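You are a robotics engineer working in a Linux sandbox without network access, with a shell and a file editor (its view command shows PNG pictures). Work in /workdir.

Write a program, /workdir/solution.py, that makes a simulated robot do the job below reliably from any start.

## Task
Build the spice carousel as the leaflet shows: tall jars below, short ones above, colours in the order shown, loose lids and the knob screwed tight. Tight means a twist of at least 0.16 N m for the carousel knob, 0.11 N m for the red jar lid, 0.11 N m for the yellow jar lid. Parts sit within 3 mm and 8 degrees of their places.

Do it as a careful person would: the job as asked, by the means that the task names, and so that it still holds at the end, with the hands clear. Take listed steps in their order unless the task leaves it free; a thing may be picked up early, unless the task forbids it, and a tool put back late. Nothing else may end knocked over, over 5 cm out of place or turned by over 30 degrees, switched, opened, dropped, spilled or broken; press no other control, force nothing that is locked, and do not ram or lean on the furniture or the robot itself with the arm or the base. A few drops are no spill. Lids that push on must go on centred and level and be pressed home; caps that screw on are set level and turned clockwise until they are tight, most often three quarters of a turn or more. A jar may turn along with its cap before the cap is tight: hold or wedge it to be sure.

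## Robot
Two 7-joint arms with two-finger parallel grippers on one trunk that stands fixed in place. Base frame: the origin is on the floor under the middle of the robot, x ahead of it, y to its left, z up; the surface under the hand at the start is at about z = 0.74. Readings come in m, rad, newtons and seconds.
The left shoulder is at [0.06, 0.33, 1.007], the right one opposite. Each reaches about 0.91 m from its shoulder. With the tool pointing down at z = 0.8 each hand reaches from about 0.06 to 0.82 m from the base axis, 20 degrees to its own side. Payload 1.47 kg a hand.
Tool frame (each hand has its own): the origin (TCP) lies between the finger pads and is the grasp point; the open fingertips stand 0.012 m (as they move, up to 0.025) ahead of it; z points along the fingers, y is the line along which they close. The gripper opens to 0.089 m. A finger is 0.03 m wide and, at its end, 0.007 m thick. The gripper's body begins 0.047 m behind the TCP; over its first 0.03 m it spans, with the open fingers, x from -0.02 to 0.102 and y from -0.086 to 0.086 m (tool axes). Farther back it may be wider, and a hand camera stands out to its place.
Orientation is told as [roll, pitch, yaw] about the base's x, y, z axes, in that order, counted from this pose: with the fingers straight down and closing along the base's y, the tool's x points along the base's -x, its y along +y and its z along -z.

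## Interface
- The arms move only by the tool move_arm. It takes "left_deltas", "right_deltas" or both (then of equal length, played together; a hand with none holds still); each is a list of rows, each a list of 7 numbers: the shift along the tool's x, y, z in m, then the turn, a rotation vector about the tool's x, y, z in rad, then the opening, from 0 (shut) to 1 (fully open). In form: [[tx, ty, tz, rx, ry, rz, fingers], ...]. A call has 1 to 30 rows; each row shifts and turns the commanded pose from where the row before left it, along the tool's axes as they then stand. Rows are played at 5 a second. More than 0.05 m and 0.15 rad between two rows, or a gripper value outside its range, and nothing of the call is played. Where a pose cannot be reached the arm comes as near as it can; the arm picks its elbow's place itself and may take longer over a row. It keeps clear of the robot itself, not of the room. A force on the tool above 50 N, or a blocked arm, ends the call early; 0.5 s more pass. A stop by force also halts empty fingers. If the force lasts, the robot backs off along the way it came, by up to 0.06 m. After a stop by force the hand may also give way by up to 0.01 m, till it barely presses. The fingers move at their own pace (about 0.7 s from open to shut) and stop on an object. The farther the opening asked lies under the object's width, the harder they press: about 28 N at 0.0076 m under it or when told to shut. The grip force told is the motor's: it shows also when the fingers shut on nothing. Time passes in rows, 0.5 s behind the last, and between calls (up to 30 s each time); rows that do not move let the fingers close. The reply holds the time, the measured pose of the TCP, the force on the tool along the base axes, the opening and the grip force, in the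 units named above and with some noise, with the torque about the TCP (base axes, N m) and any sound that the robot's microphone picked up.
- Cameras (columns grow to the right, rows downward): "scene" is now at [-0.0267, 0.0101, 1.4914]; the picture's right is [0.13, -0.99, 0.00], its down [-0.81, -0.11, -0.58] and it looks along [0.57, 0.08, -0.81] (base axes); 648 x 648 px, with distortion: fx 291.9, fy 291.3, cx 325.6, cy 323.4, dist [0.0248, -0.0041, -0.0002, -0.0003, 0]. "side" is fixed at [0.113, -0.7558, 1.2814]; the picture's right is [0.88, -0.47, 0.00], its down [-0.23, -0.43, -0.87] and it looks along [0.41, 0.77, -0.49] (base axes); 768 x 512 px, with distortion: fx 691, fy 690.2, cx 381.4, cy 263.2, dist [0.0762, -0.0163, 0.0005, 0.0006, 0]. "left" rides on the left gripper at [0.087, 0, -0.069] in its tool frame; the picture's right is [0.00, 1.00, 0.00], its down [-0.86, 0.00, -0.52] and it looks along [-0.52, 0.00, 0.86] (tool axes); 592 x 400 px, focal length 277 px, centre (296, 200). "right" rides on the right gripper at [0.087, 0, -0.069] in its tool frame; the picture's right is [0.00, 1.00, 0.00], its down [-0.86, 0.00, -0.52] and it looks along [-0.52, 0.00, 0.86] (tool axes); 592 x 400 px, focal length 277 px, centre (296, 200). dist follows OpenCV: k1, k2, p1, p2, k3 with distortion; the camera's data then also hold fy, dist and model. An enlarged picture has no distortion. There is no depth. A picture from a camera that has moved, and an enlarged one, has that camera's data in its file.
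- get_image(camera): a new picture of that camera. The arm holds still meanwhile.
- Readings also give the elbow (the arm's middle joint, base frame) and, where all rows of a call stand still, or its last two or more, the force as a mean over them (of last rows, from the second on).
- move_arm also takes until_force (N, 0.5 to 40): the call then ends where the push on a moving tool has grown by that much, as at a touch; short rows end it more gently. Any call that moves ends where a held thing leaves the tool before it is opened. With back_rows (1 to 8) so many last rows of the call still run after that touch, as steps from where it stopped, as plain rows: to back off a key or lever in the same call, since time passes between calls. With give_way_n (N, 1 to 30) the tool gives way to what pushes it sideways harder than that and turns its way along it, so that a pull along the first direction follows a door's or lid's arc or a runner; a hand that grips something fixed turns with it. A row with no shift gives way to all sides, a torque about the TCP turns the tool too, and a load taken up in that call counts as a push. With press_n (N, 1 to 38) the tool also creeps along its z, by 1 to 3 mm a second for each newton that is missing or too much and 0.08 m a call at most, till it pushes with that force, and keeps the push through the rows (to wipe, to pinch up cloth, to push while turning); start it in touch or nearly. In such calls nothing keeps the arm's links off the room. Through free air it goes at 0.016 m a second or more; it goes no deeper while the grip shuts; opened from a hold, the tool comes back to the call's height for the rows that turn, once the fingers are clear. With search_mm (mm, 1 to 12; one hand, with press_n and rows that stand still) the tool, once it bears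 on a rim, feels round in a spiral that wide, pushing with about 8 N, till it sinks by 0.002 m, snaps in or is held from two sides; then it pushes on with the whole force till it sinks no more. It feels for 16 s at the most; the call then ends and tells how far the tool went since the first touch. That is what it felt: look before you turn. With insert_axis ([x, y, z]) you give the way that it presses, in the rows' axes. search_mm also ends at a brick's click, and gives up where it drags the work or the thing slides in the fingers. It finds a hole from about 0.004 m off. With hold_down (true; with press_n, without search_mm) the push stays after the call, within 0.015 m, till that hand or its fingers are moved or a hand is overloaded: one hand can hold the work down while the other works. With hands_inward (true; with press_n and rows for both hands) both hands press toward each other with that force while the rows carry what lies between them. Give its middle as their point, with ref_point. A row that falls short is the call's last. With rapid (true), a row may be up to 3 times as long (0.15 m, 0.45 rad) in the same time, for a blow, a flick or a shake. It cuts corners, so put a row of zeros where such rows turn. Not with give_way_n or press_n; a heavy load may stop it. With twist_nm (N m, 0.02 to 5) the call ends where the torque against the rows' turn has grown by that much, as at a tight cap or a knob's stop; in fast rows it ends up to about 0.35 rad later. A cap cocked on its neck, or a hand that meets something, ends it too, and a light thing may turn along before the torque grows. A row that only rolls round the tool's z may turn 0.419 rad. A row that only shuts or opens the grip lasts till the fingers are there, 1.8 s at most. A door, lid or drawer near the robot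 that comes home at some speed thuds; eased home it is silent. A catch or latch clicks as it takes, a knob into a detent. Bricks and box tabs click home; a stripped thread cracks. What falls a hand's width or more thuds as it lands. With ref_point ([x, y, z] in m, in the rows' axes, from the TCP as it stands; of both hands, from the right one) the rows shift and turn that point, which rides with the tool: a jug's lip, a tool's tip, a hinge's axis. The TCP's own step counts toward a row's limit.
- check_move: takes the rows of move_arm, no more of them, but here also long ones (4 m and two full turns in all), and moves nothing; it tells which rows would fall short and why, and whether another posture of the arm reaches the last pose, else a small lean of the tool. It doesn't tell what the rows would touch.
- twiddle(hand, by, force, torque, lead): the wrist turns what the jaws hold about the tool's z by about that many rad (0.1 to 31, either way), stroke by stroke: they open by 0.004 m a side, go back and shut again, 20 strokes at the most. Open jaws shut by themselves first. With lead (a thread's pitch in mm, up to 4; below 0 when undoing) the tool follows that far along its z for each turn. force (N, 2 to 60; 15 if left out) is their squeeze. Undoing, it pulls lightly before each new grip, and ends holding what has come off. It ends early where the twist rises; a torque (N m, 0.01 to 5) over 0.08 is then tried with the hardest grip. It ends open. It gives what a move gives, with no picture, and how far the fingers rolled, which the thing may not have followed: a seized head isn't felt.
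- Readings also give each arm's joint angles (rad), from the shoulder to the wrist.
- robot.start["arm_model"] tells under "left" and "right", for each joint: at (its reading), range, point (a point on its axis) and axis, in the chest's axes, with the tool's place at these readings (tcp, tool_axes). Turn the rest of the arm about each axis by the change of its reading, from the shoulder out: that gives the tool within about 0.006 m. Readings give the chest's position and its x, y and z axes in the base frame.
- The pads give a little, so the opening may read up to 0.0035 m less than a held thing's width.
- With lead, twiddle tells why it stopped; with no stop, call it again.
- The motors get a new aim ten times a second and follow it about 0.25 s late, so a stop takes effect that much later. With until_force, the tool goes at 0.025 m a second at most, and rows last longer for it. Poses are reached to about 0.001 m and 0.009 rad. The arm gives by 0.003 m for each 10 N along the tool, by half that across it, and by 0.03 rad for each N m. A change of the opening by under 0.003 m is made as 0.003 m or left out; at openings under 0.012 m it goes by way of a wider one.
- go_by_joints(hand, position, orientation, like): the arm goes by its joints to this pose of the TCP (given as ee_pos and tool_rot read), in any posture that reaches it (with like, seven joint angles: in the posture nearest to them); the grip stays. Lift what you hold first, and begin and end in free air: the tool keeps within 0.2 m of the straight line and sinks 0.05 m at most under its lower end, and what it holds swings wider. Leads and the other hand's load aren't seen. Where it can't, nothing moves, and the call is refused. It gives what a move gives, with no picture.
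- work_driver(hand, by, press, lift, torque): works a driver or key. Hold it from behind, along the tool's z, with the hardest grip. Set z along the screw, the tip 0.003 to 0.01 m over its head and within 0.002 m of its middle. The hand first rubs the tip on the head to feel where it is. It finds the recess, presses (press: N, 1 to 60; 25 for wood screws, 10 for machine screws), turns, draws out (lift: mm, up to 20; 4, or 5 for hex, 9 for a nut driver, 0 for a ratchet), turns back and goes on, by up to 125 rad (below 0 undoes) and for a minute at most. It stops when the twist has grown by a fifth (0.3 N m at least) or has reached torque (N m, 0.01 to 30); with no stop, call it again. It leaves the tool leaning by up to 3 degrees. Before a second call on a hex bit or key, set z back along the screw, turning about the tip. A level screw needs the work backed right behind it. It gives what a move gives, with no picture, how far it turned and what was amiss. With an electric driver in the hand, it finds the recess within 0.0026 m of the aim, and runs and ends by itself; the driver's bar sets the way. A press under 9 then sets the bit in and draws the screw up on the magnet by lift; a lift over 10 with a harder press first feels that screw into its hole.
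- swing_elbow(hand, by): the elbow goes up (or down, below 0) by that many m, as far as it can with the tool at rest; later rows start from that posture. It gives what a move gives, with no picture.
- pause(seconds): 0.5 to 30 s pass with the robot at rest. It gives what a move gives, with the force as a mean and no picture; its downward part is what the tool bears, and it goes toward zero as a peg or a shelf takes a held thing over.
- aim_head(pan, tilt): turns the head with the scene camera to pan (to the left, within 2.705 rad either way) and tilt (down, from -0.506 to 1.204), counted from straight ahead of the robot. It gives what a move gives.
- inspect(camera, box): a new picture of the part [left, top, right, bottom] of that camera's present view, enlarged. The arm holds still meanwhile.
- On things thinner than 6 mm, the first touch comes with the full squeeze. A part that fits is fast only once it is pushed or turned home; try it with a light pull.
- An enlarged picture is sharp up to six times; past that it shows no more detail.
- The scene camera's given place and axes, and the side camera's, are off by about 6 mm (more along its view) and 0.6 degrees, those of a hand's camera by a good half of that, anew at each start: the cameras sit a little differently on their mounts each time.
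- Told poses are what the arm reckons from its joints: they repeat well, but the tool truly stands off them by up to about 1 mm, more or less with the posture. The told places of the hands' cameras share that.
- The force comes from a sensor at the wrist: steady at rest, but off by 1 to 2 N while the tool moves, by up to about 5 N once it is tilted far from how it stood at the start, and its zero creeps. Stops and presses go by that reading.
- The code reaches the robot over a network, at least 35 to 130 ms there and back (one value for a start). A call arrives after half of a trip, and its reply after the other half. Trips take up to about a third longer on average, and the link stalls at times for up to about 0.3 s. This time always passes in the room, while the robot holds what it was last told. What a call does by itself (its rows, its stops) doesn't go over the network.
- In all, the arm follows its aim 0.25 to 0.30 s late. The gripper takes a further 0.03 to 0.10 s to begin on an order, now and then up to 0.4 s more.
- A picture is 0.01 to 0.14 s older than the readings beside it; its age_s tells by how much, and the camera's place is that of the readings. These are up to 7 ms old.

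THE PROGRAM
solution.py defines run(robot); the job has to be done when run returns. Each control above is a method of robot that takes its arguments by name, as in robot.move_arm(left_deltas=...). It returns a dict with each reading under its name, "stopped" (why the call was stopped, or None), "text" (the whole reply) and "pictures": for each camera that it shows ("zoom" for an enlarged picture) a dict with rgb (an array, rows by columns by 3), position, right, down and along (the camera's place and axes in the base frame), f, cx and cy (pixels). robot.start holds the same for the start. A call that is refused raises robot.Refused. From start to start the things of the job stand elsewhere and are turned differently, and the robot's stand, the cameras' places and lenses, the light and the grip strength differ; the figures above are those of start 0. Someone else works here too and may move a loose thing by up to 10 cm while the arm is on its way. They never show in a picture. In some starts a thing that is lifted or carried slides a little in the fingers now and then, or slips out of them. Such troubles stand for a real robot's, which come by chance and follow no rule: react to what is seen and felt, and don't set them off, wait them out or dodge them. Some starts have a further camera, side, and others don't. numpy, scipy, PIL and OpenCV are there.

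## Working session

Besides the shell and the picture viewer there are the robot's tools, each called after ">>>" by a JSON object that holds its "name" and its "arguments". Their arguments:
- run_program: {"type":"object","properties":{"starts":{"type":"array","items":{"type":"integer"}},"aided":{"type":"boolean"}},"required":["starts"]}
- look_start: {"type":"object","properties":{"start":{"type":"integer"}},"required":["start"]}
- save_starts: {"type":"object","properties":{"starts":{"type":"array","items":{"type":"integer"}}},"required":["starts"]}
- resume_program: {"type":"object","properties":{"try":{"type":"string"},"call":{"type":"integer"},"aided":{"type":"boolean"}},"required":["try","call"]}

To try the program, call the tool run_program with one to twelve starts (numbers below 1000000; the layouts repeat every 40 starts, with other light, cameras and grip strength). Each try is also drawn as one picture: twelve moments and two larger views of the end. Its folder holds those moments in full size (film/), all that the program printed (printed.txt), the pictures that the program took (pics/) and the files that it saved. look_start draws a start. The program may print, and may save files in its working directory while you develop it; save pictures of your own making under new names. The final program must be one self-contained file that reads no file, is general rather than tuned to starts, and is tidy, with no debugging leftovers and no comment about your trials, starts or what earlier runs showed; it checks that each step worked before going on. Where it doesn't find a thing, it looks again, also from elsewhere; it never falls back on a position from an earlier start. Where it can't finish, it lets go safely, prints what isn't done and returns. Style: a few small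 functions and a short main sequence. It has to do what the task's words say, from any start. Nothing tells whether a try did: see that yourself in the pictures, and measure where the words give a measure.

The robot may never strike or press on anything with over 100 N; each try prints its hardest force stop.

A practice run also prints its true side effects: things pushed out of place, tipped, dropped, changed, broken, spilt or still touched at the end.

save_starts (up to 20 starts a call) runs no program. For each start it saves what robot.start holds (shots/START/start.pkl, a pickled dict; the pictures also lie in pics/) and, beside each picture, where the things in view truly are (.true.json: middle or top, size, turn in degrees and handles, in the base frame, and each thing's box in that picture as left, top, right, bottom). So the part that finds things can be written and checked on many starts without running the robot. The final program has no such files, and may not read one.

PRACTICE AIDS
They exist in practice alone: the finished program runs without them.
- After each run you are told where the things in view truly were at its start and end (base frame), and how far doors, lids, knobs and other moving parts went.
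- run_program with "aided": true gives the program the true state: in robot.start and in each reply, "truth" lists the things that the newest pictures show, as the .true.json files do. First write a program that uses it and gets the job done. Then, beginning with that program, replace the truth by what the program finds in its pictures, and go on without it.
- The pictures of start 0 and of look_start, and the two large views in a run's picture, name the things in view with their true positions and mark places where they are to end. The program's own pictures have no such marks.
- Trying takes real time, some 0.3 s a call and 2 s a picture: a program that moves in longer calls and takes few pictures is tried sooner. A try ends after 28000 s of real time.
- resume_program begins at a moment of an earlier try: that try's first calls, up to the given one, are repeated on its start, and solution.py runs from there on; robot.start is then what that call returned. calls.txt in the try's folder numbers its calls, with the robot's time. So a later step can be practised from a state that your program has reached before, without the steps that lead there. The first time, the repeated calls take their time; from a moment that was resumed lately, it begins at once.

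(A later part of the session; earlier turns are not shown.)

>>> {"name": "run_program", "arguments": {"starts": [1,2,4,9,13,14,16,27,29,31,33,34]}}

```text
start 1: the program ran to its end; ended at 1769 s after 1169 calls; force stops 0; side effects: none; picture: runs/039_start1/film.png
truly, at the start (base frame, m): carousel foot middle [0.707, -0.098, 0.831], turned -87.0 degrees; glide ring middle [0.46, -0.126, 0.75], turned -3.0 degrees; spacer sleeve middle [0.55, -0.122, 0.781], turned -117.0 degrees; carousel tray middle [0.704, 0.117, 0.761], turned -87.0 degrees; paprika jar middle [0.613, 0.26, 0.787], turned 150.0 degrees; cumin jar middle [0.454, 0.087, 0.787], turned 36.0 degrees; oregano jar middle [0.541, 0.271, 0.788], turned -98.0 degrees; salt jar middle [0.684, 0.253, 0.788], turned -117.0 degrees; pepper jar middle [0.493, 0.172, 0.788], turned -139.0 degrees; garlic jar middle [0.579, 0.091, 0.788], turned -123.0 degrees; carousel tray middle [0.757, -0.33, 0.761], turned 92.0 degrees; chili jar middle [0.598, -0.324, 0.772], turned 99.0 degrees; turmeric jar middle [0.511, -0.456, 0.773], turned 97.0 degrees; coriander jar middle [0.584, -0.225, 0.773], turned -114.0 degrees; thyme jar middle [0.575, -0.499, 0.773], turned -84.0 degrees; cloves jar middle [0.482, -0.346, 0.773], turned -29.0 degrees
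truly, at the end (base frame, m): carousel foot middle [0.707, -0.098, 0.831], turned -87.0 degrees; glide ring middle [0.707, -0.099, 0.768], turned 120.0 degrees; spacer sleeve middle [0.707, -0.099, 0.837], turned -149.0 degrees; carousel tray middle [0.707, -0.099, 0.787], turned 179.0 degrees; paprika jar middle [0.657, -0.068, 0.818], turned 54.0 degrees; cumin jar middle [0.658, -0.127, 0.818], turned -62.0 degrees; oregano jar middle [0.707, -0.157, 0.819], turned 143.0 degrees; salt jar middle [0.758, -0.129, 0.819], turned 38.0 degrees; pepper jar middle [0.758, -0.07, 0.819], turned 123.0 degrees; garlic jar middle [0.708, -0.041, 0.819], turned 172.0 degrees; carousel tray middle [0.707, -0.099, 0.887], turned -60.0 degrees; chili jar middle [0.657, -0.069, 0.903], turned -53.0 degrees; turmeric jar middle [0.657, -0.128, 0.904], turned -50.0 degrees; coriander jar middle [0.705, -0.156, 0.904], turned 86.0 degrees; thyme jar middle [0.758, -0.127, 0.904], turned -163.0 degrees; cloves jar middle [0.757, -0.069, 0.904], turned -178.0 degrees
DONE troubles 0 resurveys 0

start 2: the program ran to its end; ended at 1735 s after 1124 calls; force stops 0; side effects: none; picture: runs/039_start2/film.png
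truly, at the start (base frame, m): carousel foot middle [0.674, -0.055, 0.831], turned -89.0 degrees; glide ring middle [0.526, 0.056, 0.75], turned 160.0 degrees; spacer sleeve middle [0.594, 0.083, 0.781], turned -73.0 degrees; carousel tray middle [0.746, 0.172, 0.761], turned 39.0 degrees; paprika jar middle [0.579, 0.22, 0.787], turned 66.0 degrees; cumin jar middle [0.574, 0.146, 0.787], turned 17.0 degrees; oregano jar middle [0.438, 0.344, 0.788], turned 52.0 degrees; salt jar middle [0.531, 0.345, 0.788], turned -165.0 degrees; pepper jar middle [0.451, 0.09, 0.788], turned -22.0 degrees; garlic jar middle [0.456, 0.231, 0.788], turned 156.0 degrees; carousel tray middle [0.686, -0.27, 0.761], turned -89.0 degrees; chili jar middle [0.543, -0.302, 0.772], turned 169.0 degrees; turmeric jar middle [0.479, -0.457, 0.773], turned -150.0 degrees; coriander jar middle [0.424, -0.282, 0.773], turned -12.0 degrees; thyme jar middle [0.62, -0.438, 0.773], turned 71.0 degrees; cloves jar middle [0.457, -0.062, 0.773], turned 49.0 degrees
truly, at the end (base frame, m): carousel foot middle [0.673, -0.056, 0.831], turned -90.0 degrees; glide ring middle [0.673, -0.056, 0.768], turned 33.0 degrees; spacer sleeve middle [0.673, -0.056, 0.837], turned -87.0 degrees; carousel tray middle [0.674, -0.056, 0.787], turned -117.0 degrees; paprika jar middle [0.623, -0.031, 0.818], turned 43.0 degrees; cumin jar middle [0.626, -0.088, 0.818], turned -77.0 degrees; oregano jar middle [0.678, -0.114, 0.819], turned -140.0 degrees; salt jar middle [0.726, -0.082, 0.819], turned -4.0 degrees; pepper jar middle [0.722, -0.024, 0.819], turned 168.0 degrees; garlic jar middle [0.671, 0.001, 0.819], turned -2.0 degrees; carousel tray middle [0.673, -0.056, 0.887], turned 3.0 degrees;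 chili jar middle [0.621, -0.029, 0.903], turned -72.0 degrees; turmeric jar middle [0.625, -0.087, 0.904], turned -11.0 degrees; coriander jar middle [0.675, -0.114, 0.904], turned 112.0 degrees; thyme jar middle [0.725, -0.082, 0.904], turned -127.0 degrees; cloves jar middle [0.722, -0.024, 0.904], turned 152.0 degrees
DONE troubles 1 resurveys 1

start 4: the program ran to its end; ended at 1931 s after 1285 calls; force stops 0; side effects: none; picture: runs/039_start4/film.png
truly, at the start (base frame, m): carousel foot middle [0.746, -0.034, 0.831], turned -28.0 degrees; glide ring middle [0.504, 0.125, 0.75], turned -57.0 degrees; spacer sleeve middle [0.556, -0.084, 0.781], turned 126.0 degrees; carousel tray middle [0.78, 0.264, 0.761], turned -8.0 degrees; paprika jar middle [0.497, 0.23, 0.787], turned -74.0 degrees; cumin jar middle [0.559, 0.247, 0.787], turned 3.0 degrees; oregano jar middle [0.487, 0.308, 0.788], turned 114.0 degrees; salt jar middle [0.63, 0.355, 0.788], turned -110.0 degrees; pepper jar middle [0.621, 0.183, 0.788], turned -173.0 degrees; garlic jar middle [0.773, 0.12, 0.788], turned 51.0 degrees; carousel tray middle [0.731, -0.246, 0.761], turned -91.0 degrees; chili jar middle [0.611, -0.477, 0.77], turned -166.0 degrees; turmeric jar middle [0.495, -0.41, 0.773], turned -115.0 degrees; coriander jar middle [0.626, 0.113, 0.773], turned 110.0 degrees; thyme jar middle [0.639, -0.383, 0.773], turned -111.0 degrees; cloves jar middle [0.51, -0.266, 0.773], turned 131.0 degrees
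truly, at the end (base frame, m): carousel foot middle [0.746, -0.034, 0.831], turned -28.0 degrees; glide ring middle [0.746, -0.034, 0.768], turned -15.0 degrees; spacer sleeve middle [0.746, -0.033, 0.837], turned 118.0 degrees; carousel tray middle [0.745, -0.034, 0.787], turned 77.0 degrees; paprika jar middle [0.689, -0.02, 0.818], turned 8.0 degrees; cumin jar middle [0.705, -0.076, 0.818], turned 70.0 degrees; oregano jar middle [0.763, -0.091, 0.819], turned -167.0 degrees; salt jar middle [0.801, -0.048, 0.819], turned 3.0 degrees; pepper jar middle [0.785, 0.008, 0.819], turned -74.0 degrees; garlic jar middle [0.728, 0.02, 0.819], turned 0.0 degrees; carousel tray middle [0.745, -0.034, 0.887], turned -163.0 degrees; chili jar middle [0.688, -0.022, 0.903], turned 140.0 degrees; turmeric jar middle [0.707, -0.078, 0.904], turned 163.0 degrees; coriander jar middle [0.764, -0.089, 0.904], turned 4.0 degrees; thyme jar middle [0.802, -0.046, 0.904], turned -174.0 degrees; cloves jar middle [0.786, 0.008, 0.904], turned 62.0 degrees
DONE troubles 2 resurveys 2

start 9: the program ran to its end; ended at 2352 s after 1671 calls; force stops 0; side effects: none; picture: runs/039_start9/film.png
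truly, at the start (base frame, m): carousel foot middle [0.762, -0.021, 0.831], turned -65.0 degrees; glide ring middle [0.62, -0.024, 0.75], turned 82.0 degrees; spacer sleeve middle [0.599, -0.231, 0.781], turned -145.0 degrees; carousel tray middle [0.747, 0.18, 0.761], turned -89.0 degrees; paprika jar middle [0.567, 0.245, 0.787], turned 82.0 degrees; cumin jar middle [0.712, 0.312, 0.787], turned 179.0 degrees; oregano jar middle [0.512, 0.045, 0.788], turned -120.0 degrees; salt jar middle [0.679, 0.379, 0.788], turned -123.0 degrees; pepper jar middle [0.528, 0.122, 0.788], turned 133.0 degrees; garlic jar middle [0.599, 0.374, 0.788], turned 31.0 degrees; carousel tray middle [0.752, -0.25, 0.761], turned -89.0 degrees; chili jar middle [0.602, -0.333, 0.772], turned 108.0 degrees; turmeric jar middle [0.486, -0.431, 0.773], turned -139.0 degrees; coriander jar middle [0.618, -0.133, 0.773], turned 95.0 degrees; thyme jar middle [0.659, -0.46, 0.773], turned 129.0 degrees; cloves jar middle [0.489, -0.276, 0.773], turned -96.0 degrees
truly, at the end (base frame, m): carousel foot middle [0.762, -0.021, 0.831], turned -65.0 degrees; glide ring middle [0.763, -0.021, 0.768], turned -167.0 degrees; spacer sleeve middle [0.762, -0.021, 0.837], turned -160.0 degrees; carousel tray middle [0.763, -0.021, 0.787], turned 134.0 degrees; paprika jar middle [0.708, -0.005, 0.818], turned -57.0 degrees; cumin jar middle [0.722, -0.062, 0.818], turned -138.0 degrees; oregano jar middle [0.778, -0.077, 0.819], turned 113.0 degrees; salt jar middle [0.819, -0.036, 0.819], turned 52.0 degrees; pepper jar middle [0.803, 0.02, 0.819], turned -9.0 degrees; garlic jar middle [0.748, 0.035, 0.819], turned -96.0 degrees; carousel tray middle [0.762, -0.021, 0.887], turned 16.0 degrees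; chili jar middle [0.706, -0.008, 0.903], turned -140.0 degrees; turmeric jar middle [0.722, -0.063, 0.904], turned -1.0 degrees; coriander jar middle [0.778, -0.077, 0.904], turned -164.0 degrees; thyme jar middle [0.819, -0.035, 0.904], turned -70.0 degrees; cloves jar middle [0.803, 0.02, 0.904], turned 0.0 degrees
DONE troubles 0 resurveys 0

start 13: the program ran to its end; ended at 1873 s after 1256 calls; force stops 0; side effects: none; picture: runs/039_start13/film.png
truly, at the start (base frame, m): carousel foot middle [0.772, -0.043, 0.831], turned -91.0 degrees; glide ring middle [0.522, 0.081, 0.75], turned -166.0 degrees; spacer sleeve middle [0.592, -0.138, 0.781], turned -17.0 degrees; carousel tray middle [0.866, 0.188, 0.761], turned -8.0 degrees; paprika jar middle [0.661, 0.338, 0.787], turned 126.0 degrees; cumin jar middle [0.644, 0.08, 0.787], turned 94.0 degrees; oregano jar middle [0.581, 0.446, 0.779], turned 37.0 degrees; salt jar middle [0.543, 0.279, 0.788], turned -164.0 degrees; pepper jar middle [0.748, 0.353, 0.788], turned -56.0 degrees; garlic jar middle [0.537, 0.177, 0.788], turned -105.0 degrees; carousel tray middle [0.778, -0.258, 0.761], turned -91.0 degrees; chili jar middle [0.629, -0.192, 0.772], turned -94.0 degrees; turmeric jar middle [0.539, -0.393, 0.773], turned -33.0 degrees; coriander jar middle [0.702, -0.422, 0.773], turned 129.0 degrees; thyme jar middle [0.636, -0.4, 0.773], turned 94.0 degrees; cloves jar middle [0.558, -0.279, 0.773], turned 131.0 degrees
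truly, at the end (base frame, m): carousel foot middle [0.772, -0.043, 0.831], turned -91.0 degrees; glide ring middle [0.773, -0.043, 0.768], turned -99.0 degrees; spacer sleeve middle [0.773, -0.043, 0.837], turned -37.0 degrees; carousel tray middle [0.773, -0.043, 0.787], turned -133.0 degrees; paprika jar middle [0.717, -0.059, 0.818], turned -9.0 degrees; cumin jar middle [0.759, -0.101, 0.818], turned -54.0 degrees; oregano jar middle [0.815, -0.083, 0.819], turned 108.0 degrees; salt jar middle [0.828, -0.026, 0.819], turned 58.0 degrees; pepper jar middle [0.787, 0.014, 0.819], turned -167.0 degrees; garlic jar middle [0.731, -0.002, 0.819], turned 129.0 degrees; carousel tray middle [0.773, -0.043, 0.887], turned -132.0 degrees; chili jar middle [0.717, -0.061, 0.903], turned -144.0 degrees; turmeric jar middle [0.761, -0.1, 0.904], turned -71.0 degrees; coriander jar middle [0.815, -0.083, 0.904], turned -85.0 degrees; thyme jar middle [0.829, -0.026, 0.904], turned 59.0 degrees; cloves jar middle [0.786, 0.013, 0.904], turned 94.0 degrees
DONE troubles 1 resurveys 1

start 14: the program ran to its end; ended at 1876 s after 1231 calls; force stops 0; side effects: none; picture: runs/039_start14/film.png
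truly, at the start (base frame, m): carousel foot middle [0.802, 0.099, 0.831], turned -157.0 degrees; glide ring middle [0.652, 0.106, 0.75], turned -91.0 degrees; spacer sleeve middle [0.559, -0.277, 0.781], turned 167.0 degrees; carousel tray middle [0.858, 0.345, 0.761], turned -114.0 degrees; paprika jar middle [0.596, 0.12, 0.787], turned -99.0 degrees; cumin jar middle [0.559, 0.486, 0.787], turned -43.0 degrees; oregano jar middle [0.624, 0.492, 0.788], turned -91.0 degrees; salt jar middle [0.528, 0.389, 0.788], turned 33.0 degrees; pepper jar middle [0.572, 0.007, 0.788], turned 27.0 degrees; garlic jar middle [0.7, 0.443, 0.788], turned -171.0 degrees; carousel tray middle [0.788, -0.116, 0.761], turned 98.0 degrees; chili jar middle [0.739, -0.314, 0.772], turned -108.0 degrees; turmeric jar middle [0.638, -0.213, 0.773], turned 73.0 degrees; coriander jar middle [0.65, -0.054, 0.773], turned -118.0 degrees; thyme jar middle [0.664, -0.393, 0.77], turned 96.0 degrees; cloves jar middle [0.546, -0.203, 0.773], turned -29.0 degrees
truly, at the end (base frame, m): carousel foot middle [0.802, 0.099, 0.831], turned -158.0 degrees; glide ring middle [0.802, 0.099, 0.768], turned 3.0 degrees; spacer sleeve middle [0.802, 0.099, 0.837], turned -145.0 degrees; carousel tray middle [0.802, 0.099, 0.787], turned 78.0 degrees; paprika jar middle [0.745, 0.112, 0.818], turned 166.0 degrees; cumin jar middle [0.762, 0.056, 0.818], turned 101.0 degrees; oregano jar middle [0.82, 0.045, 0.819], turned -7.0 degrees; salt jar middle [0.858, 0.088, 0.819], turned -150.0 degrees; pepper jar middle [0.842, 0.142, 0.819], turned -145.0 degrees; garlic jar middle [0.785, 0.155, 0.819], turned 19.0 degrees; carousel tray middle [0.802, 0.099, 0.887], turned -43.0 degrees; chili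 jar middle [0.747, 0.113, 0.903], turned -124.0 degrees; turmeric jar middle [0.763, 0.056, 0.904], turned -68.0 degrees; coriander jar middle [0.82, 0.044, 0.904], turned 117.0 degrees; thyme jar middle [0.859, 0.087, 0.904], turned -22.0 degrees; cloves jar middle [0.843, 0.141, 0.904], turned -166.0 degrees
DONE troubles 1 resurveys 1

start 16: the program ran to its end; ended at 2050 s after 1297 calls; force stops 0; side effects: none; picture: runs/039_start16/film.png
truly, at the start (base frame, m): carousel foot middle [0.635, -0.051, 0.831], turned -91.0 degrees; glide ring middle [0.506, -0.008, 0.75], turned -91.0 degrees; spacer sleeve middle [0.501, 0.161, 0.781], turned -57.0 degrees; carousel tray middle [0.716, 0.192, 0.761], turned 179.0 degrees; paprika jar middle [0.613, 0.329, 0.787], turned -166.0 degrees; cumin jar middle [0.508, 0.072, 0.787], turned 94.0 degrees; oregano jar middle [0.454, 0.389, 0.788], turned -4.0 degrees; salt jar middle [0.46, 0.325, 0.788], turned 177.0 degrees; pepper jar middle [0.429, 0.114, 0.788], turned 131.0 degrees; garlic jar middle [0.575, 0.162, 0.788], turned 158.0 degrees; carousel tray middle [0.64, -0.266, 0.761], turned -91.0 degrees; chili jar middle [0.486, -0.23, 0.772], turned 63.0 degrees; turmeric jar middle [0.45, -0.494, 0.772], turned 180.0 degrees; coriander jar middle [0.639, -0.39, 0.773], turned -173.0 degrees; thyme jar middle [0.531, -0.406, 0.773], turned 178.0 degrees; cloves jar middle [0.395, -0.287, 0.773], turned 113.0 degrees
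truly, at the end (base frame, m): carousel foot middle [0.635, -0.051, 0.831], turned -91.0 degrees; glide ring middle [0.635, -0.051, 0.768], turned -114.0 degrees; spacer sleeve middle [0.501, 0.161, 0.781], turned -57.0 degrees; carousel tray middle [0.636, -0.051, 0.787], turned 144.0 degrees; paprika jar middle [0.67, -0.003, 0.818], turned 151.0 degrees; cumin jar middle [0.612, 0.002, 0.818], turned 64.0 degrees; oregano jar middle [0.577, -0.046, 0.819], turned -47.0 degrees; salt jar middle [0.602, -0.099, 0.819], turned 164.0 degrees; pepper jar middle [0.659, -0.103, 0.819], turned 117.0 degrees; garlic jar middle [0.575, 0.162, 0.788], turned 158.0 degrees; carousel tray middle [0.64, -0.266, 0.761], turned -91.0 degrees; chili jar middle [0.486, -0.23, 0.772], turned 63.0 degrees; turmeric jar middle [0.45, -0.494, 0.772], turned 180.0 degrees; coriander jar middle [0.639, -0.39, 0.773], turned -173.0 degrees; thyme jar middle [0.531, -0.406, 0.773], turned 178.0 degrees; cloves jar middle [0.395, -0.287, 0.773], turned 113.0 degrees
FAILED 7 tall jars troubles 1 resurveys 25

start 27: the program ran to its end; ended at 1981 s after 1241 calls; force stops 0; side effects: none; picture: runs/039_start27/film.png
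truly, at the start (base frame, m): carousel foot middle [0.784, -0.018, 0.831], turned -70.0 degrees; glide ring middle [0.511, 0.237, 0.75], turned 53.0 degrees; spacer sleeve middle [0.619, -0.033, 0.781], turned -1.0 degrees; carousel tray middle [0.831, 0.274, 0.761], turned 98.0 degrees; paprika jar middle [0.545, 0.424, 0.787], turned 164.0 degrees; cumin jar middle [0.582, 0.25, 0.787], turned 100.0 degrees; oregano jar middle [0.609, 0.334, 0.788], turned 17.0 degrees; salt jar middle [0.681, 0.354, 0.788], turned 4.0 degrees; pepper jar middle [0.618, 0.085, 0.788], turned -140.0 degrees; garlic jar middle [0.652, 0.266, 0.788], turned 35.0 degrees; carousel tray middle [0.777, -0.221, 0.761], turned -89.0 degrees; chili jar middle [0.529, -0.014, 0.772], turned -23.0 degrees; turmeric jar middle [0.587, -0.378, 0.773], turned -95.0 degrees; coriander jar middle [0.619, -0.133, 0.773], turned 104.0 degrees; thyme jar middle [0.684, -0.396, 0.773], turned 111.0 degrees; cloves jar middle [0.557, -0.248, 0.773], turned 133.0 degrees
truly, at the end (base frame, m): carousel foot middle [0.785, -0.018, 0.831], turned -70.0 degrees; glide ring middle [0.785, -0.018, 0.768], turned -27.0 degrees; spacer sleeve middle [0.785, -0.019, 0.837], turned 51.0 degrees; carousel tray middle [0.785, -0.018, 0.787], turned 66.0 degrees; paprika jar middle [0.731, 0.005, 0.818], turned 103.0 degrees; cumin jar middle [0.739, -0.053, 0.818], turned 86.0 degrees; oregano jar middle [0.791, -0.076, 0.819], turned 120.0 degrees; salt jar middle [0.838, -0.042, 0.819], turned 137.0 degrees; pepper jar middle [0.832, 0.015, 0.819], turned -171.0 degrees; garlic jar middle [0.779, 0.039, 0.819], turned -64.0 degrees; carousel tray middle [0.785, -0.019, 0.887], turned -114.0 degrees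; chili jar middle [0.732, 0.003, 0.903], turned -92.0 degrees; turmeric jar middle [0.739, -0.054, 0.904], turned -113.0 degrees; coriander jar middle [0.791, -0.078, 0.904], turned 54.0 degrees; thyme jar middle [0.839, -0.043, 0.904], turned -81.0 degrees; cloves jar middle [0.833, 0.015, 0.904], turned 101.0 degrees
DONE troubles 0 resurveys 0

start 29: the program ran to its end; ended at 3370 s after 2196 calls; force stops 0; side effects: none; picture: runs/039_start29/film.png
truly, at the start (base frame, m): carousel foot middle [0.693, -0.004, 0.831], turned -90.0 degrees; glide ring middle [0.536, 0.069, 0.75], turned 106.0 degrees; spacer sleeve middle [0.711, -0.342, 0.781], turned -159.0 degrees; carousel tray middle [0.785, 0.219, 0.761], turned -56.0 degrees; paprika jar middle [0.606, 0.135, 0.787], turned -159.0 degrees; cumin jar middle [0.568, 0.208, 0.787], turned -42.0 degrees; oregano jar middle [0.567, 0.501, 0.761], turned 164.0 degrees; salt jar middle [0.527, 0.363, 0.788], turned 6.0 degrees; pepper jar middle [0.474, 0.101, 0.788], turned -81.0 degrees; garlic jar middle [0.441, 0.262, 0.788], turned 65.0 degrees; carousel tray middle [0.702, -0.219, 0.761], turned -90.0 degrees; chili jar middle [0.57, -0.197, 0.772], turned -146.0 degrees; turmeric jar middle [0.655, -0.376, 0.773], turned 92.0 degrees; coriander jar middle [0.562, -0.123, 0.773], turned -117.0 degrees; thyme jar middle [0.508, -0.451, 0.771], turned 36.0 degrees; cloves jar middle [0.465, -0.208, 0.773], turned 9.0 degrees
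truly, at the end (base frame, m): carousel foot middle [0.694, -0.004, 0.831], turned -91.0 degrees; glide ring middle [0.694, -0.004, 0.768], turned 155.0 degrees; spacer sleeve middle [0.694, -0.004, 0.837], turned -115.0 degrees; carousel tray middle [0.694, -0.004, 0.787], turned 153.0 degrees; paprika jar middle [0.636, -0.007, 0.818], turned -45.0 degrees; cumin jar middle [0.668, -0.055, 0.818], turned 118.0 degrees; oregano jar middle [0.725, -0.054, 0.819], turned -68.0 degrees; salt jar middle [0.752, -0.003, 0.819], turned -165.0 degrees; pepper jar middle [0.721, 0.047, 0.819], turned 99.0 degrees; garlic jar middle [0.664, 0.045, 0.819], turned -76.0 degrees; carousel tray middle [0.694, -0.004, 0.887], turned 32.0 degrees; chili jar middle [0.636, -0.005, 0.903], turned -42.0 degrees; turmeric jar middle [0.668, -0.055, 0.904], turned -106.0 degrees; coriander jar middle [0.724, -0.053, 0.904], turned -20.0 degrees; thyme jar middle [0.753, -0.003, 0.904], turned -75.0 degrees; cloves jar middle [0.722, 0.047, 0.904], turned 116.0 degrees
DONE troubles 1 resurveys 20

start 31: the program ran to its end; ended at 1813 s after 1171 calls; force stops 0; side effects: none; picture: runs/039_start31/film.png
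truly, at the start (base frame, m): carousel foot middle [0.671, 0.001, 0.831], turned -91.0 degrees; glide ring middle [0.542, 0.043, 0.75], turned -91.0 degrees; spacer sleeve middle [0.557, -0.311, 0.781], turned 119.0 degrees; carousel tray middle [0.745, 0.199, 0.761], turned -5.0 degrees; paprika jar middle [0.451, 0.241, 0.787], turned 26.0 degrees; cumin jar middle [0.545, 0.317, 0.787], turned -35.0 degrees; oregano jar middle [0.653, 0.391, 0.788], turned -142.0 degrees; salt jar middle [0.461, 0.365, 0.788], turned -136.0 degrees; pepper jar middle [0.577, 0.513, 0.761], turned -6.0 degrees; garlic jar middle [0.54, 0.19, 0.788], turned 178.0 degrees; carousel tray middle [0.679, -0.214, 0.761], turned -91.0 degrees; chili jar middle [0.568, -0.368, 0.772], turned -99.0 degrees; turmeric jar middle [0.534, -0.237, 0.773], turned -138.0 degrees; coriander jar middle [0.54, -0.117, 0.773], turned -118.0 degrees; thyme jar middle [0.646, -0.344, 0.773], turned 118.0 degrees; cloves jar middle [0.417, -0.24, 0.773], turned -106.0 degrees
truly, at the end (base frame, m): carousel foot middle [0.672, 0.001, 0.831], turned -91.0 degrees; glide ring middle [0.672, 0.001, 0.768], turned -148.0 degrees; spacer sleeve middle [0.672, 0.002, 0.837], turned 155.0 degrees; carousel tray middle [0.672, 0.001, 0.787], turned 179.0 degrees; paprika jar middle [0.623, 0.03, 0.818], turned -60.0 degrees; cumin jar middle [0.621, -0.028, 0.818], turned 158.0 degrees; oregano jar middle [0.672, -0.056, 0.819], turned -31.0 degrees; salt jar middle [0.722, -0.029, 0.819], turned 6.0 degrees; pepper jar middle [0.723, 0.029, 0.819], turned 33.0 degrees; garlic jar middle [0.674, 0.059, 0.819], turned 4.0 degrees; carousel tray middle [0.673, 0.001, 0.887], turned -62.0 degrees; chili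 jar middle [0.623, 0.032, 0.903], turned -21.0 degrees; turmeric jar middle [0.623, -0.027, 0.904], turned -95.0 degrees; coriander jar middle [0.671, -0.057, 0.904], turned -67.0 degrees; thyme jar middle [0.723, -0.029, 0.904], turned -175.0 degrees; cloves jar middle [0.724, 0.029, 0.904], turned -80.0 degrees
DONE troubles 0 resurveys 1

start 33: the program ran to its end; ended at 1932 s after 1233 calls; force stops 0; side effects: none; picture: runs/039_start33/film.png
truly, at the start (base frame, m): carousel foot middle [0.63, 0.041, 0.831], turned -91.0 degrees; glide ring middle [0.492, 0.056, 0.75], turned -57.0 degrees; spacer sleeve middle [0.436, 0.023, 0.781], turned 177.0 degrees; carousel tray middle [0.678, 0.281, 0.761], turned 18.0 degrees; paprika jar middle [0.493, 0.383, 0.787], turned 154.0 degrees; cumin jar middle [0.502, 0.164, 0.787], turned 94.0 degrees; oregano jar middle [0.501, 0.233, 0.788], turned 74.0 degrees; salt jar middle [0.4, 0.387, 0.788], turned 165.0 degrees; pepper jar middle [0.533, 0.54, 0.761], turned 175.0 degrees; garlic jar middle [0.386, 0.296, 0.788], turned -37.0 degrees; carousel tray middle [0.636, -0.174, 0.761], turned -91.0 degrees; chili jar middle [0.497, -0.156, 0.772], turned 94.0 degrees; turmeric jar middle [0.567, -0.368, 0.773], turned -172.0 degrees; coriander jar middle [0.478, -0.063, 0.773], turned 97.0 degrees; thyme jar middle [0.437, -0.365, 0.773], turned -30.0 degrees; cloves jar middle [0.416, -0.195, 0.773], turned 131.0 degrees
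truly, at the end (base frame, m): carousel foot middle [0.629, 0.041, 0.831], turned -91.0 degrees; glide ring middle [0.63, 0.041, 0.768], turned -126.0 degrees; spacer sleeve middle [0.629, 0.041, 0.837], turned 148.0 degrees; carousel tray middle [0.629, 0.041, 0.787], turned 121.0 degrees; paprika jar middle [0.578, 0.07, 0.818], turned -151.0 degrees; cumin jar middle [0.579, 0.011, 0.818], turned 145.0 degrees; oregano jar middle [0.63, -0.017, 0.819], turned -172.0 degrees; salt jar middle [0.681, 0.013, 0.819], turned -125.0 degrees; pepper jar middle [0.68, 0.07, 0.819], turned -159.0 degrees; garlic jar middle [0.63, 0.099, 0.819], turned 89.0 degrees; carousel tray middle [0.629, 0.041, 0.887], turned -180.0 degrees; chili jar middle [0.58, 0.07, 0.903], turned 39.0 degrees; turmeric jar middle [0.579, 0.013, 0.904], turned 88.0 degrees; coriander jar middle [0.63, -0.016, 0.904], turned 34.0 degrees; thyme jar middle [0.68, 0.014, 0.904], turned -79.0 degrees; cloves jar middle [0.679, 0.072, 0.904], turned 51.0 degrees
DONE troubles 1 resurveys 1

start 34: the program ran to its end; ended at 2326 s after 1620 calls; force stops 0; side effects: none; picture: runs/039_start34/film.png
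truly, at the start (base frame, m): carousel foot middle [0.774, 0.093, 0.831], turned -89.0 degrees; glide ring middle [0.558, 0.15, 0.75], turned 130.0 degrees; spacer sleeve middle [0.509, -0.036, 0.781], turned 115.0 degrees; carousel tray middle [0.845, 0.316, 0.761], turned -159.0 degrees; paprika jar middle [0.61, 0.588, 0.761], turned 7.0 degrees; cumin jar middle [0.643, 0.211, 0.787], turned 96.0 degrees; oregano jar middle [0.546, 0.516, 0.788], turned 86.0 degrees; salt jar middle [0.717, 0.468, 0.788], turned 173.0 degrees; pepper jar middle [0.622, 0.141, 0.788], turned 4.0 degrees; garlic jar middle [0.677, 0.276, 0.788], turned -159.0 degrees; carousel tray middle [0.786, -0.122, 0.761], turned -89.0 degrees; chili jar middle [0.66, -0.184, 0.772], turned -101.0 degrees; turmeric jar middle [0.533, -0.288, 0.773], turned -135.0 degrees; coriander jar middle [0.645, -0.029, 0.773], turned -116.0 degrees; thyme jar middle [0.613, -0.297, 0.773], turned 169.0 degrees; cloves jar middle [0.584, -0.166, 0.773], turned -55.0 degrees
truly, at the end (base frame, m): carousel foot middle [0.774, 0.094, 0.831], turned -90.0 degrees; glide ring middle [0.774, 0.094, 0.768], turned -120.0 degrees; spacer sleeve middle [0.775, 0.094, 0.837], turned 102.0 degrees; carousel tray middle [0.775, 0.094, 0.787], turned -45.0 degrees; paprika jar middle [0.719, 0.11, 0.818], turned 42.0 degrees; cumin jar middle [0.734, 0.054, 0.818], turned 162.0 degrees; oregano jar middle [0.788, 0.038, 0.819], turned 168.0 degrees; salt jar middle [0.831, 0.078, 0.819], turned -45.0 degrees; pepper jar middle [0.816, 0.134, 0.819], turned 146.0 degrees; garlic jar middle [0.76, 0.15, 0.819], turned 133.0 degrees; carousel tray middle [0.775, 0.094, 0.887], turned 134.0 degrees; chili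 jar middle [0.719, 0.111, 0.903], turned 107.0 degrees; turmeric jar middle [0.734, 0.053, 0.904], turned 101.0 degrees; coriander jar middle [0.79, 0.037, 0.904], turned 107.0 degrees; thyme jar middle [0.831, 0.077, 0.904], turned 25.0 degrees; cloves jar middle [0.818, 0.133, 0.904], turned 167.0 degrees
DONE troubles 1 resurveys 1
```

```bash
cd /workdir; ls; ls runs | tail -30; wc -l dev/p*.py solution.py
```

```text
a.png
b.png
dev
pics
runs
shots
solution.py
start0
037_start19
037_start5
037_start6
037_start7
037_start8
037_start9
038_start20
038_start21
038_start22
038_start23
038_start25
038_start26
038_start28
038_start30
038_start32
038_start35
038_start37
038_start38
039_start1
039_start13
039_start14
039_start16
039_start2
039_start27
039_start29
039_start31
039_start33
039_start34
039_start4
039_start9
   482 dev/p1.py
   402 dev/p2.py
   449 dev/p3.py
   389 dev/p4.py
  1800 solution.py
  3522 total
```

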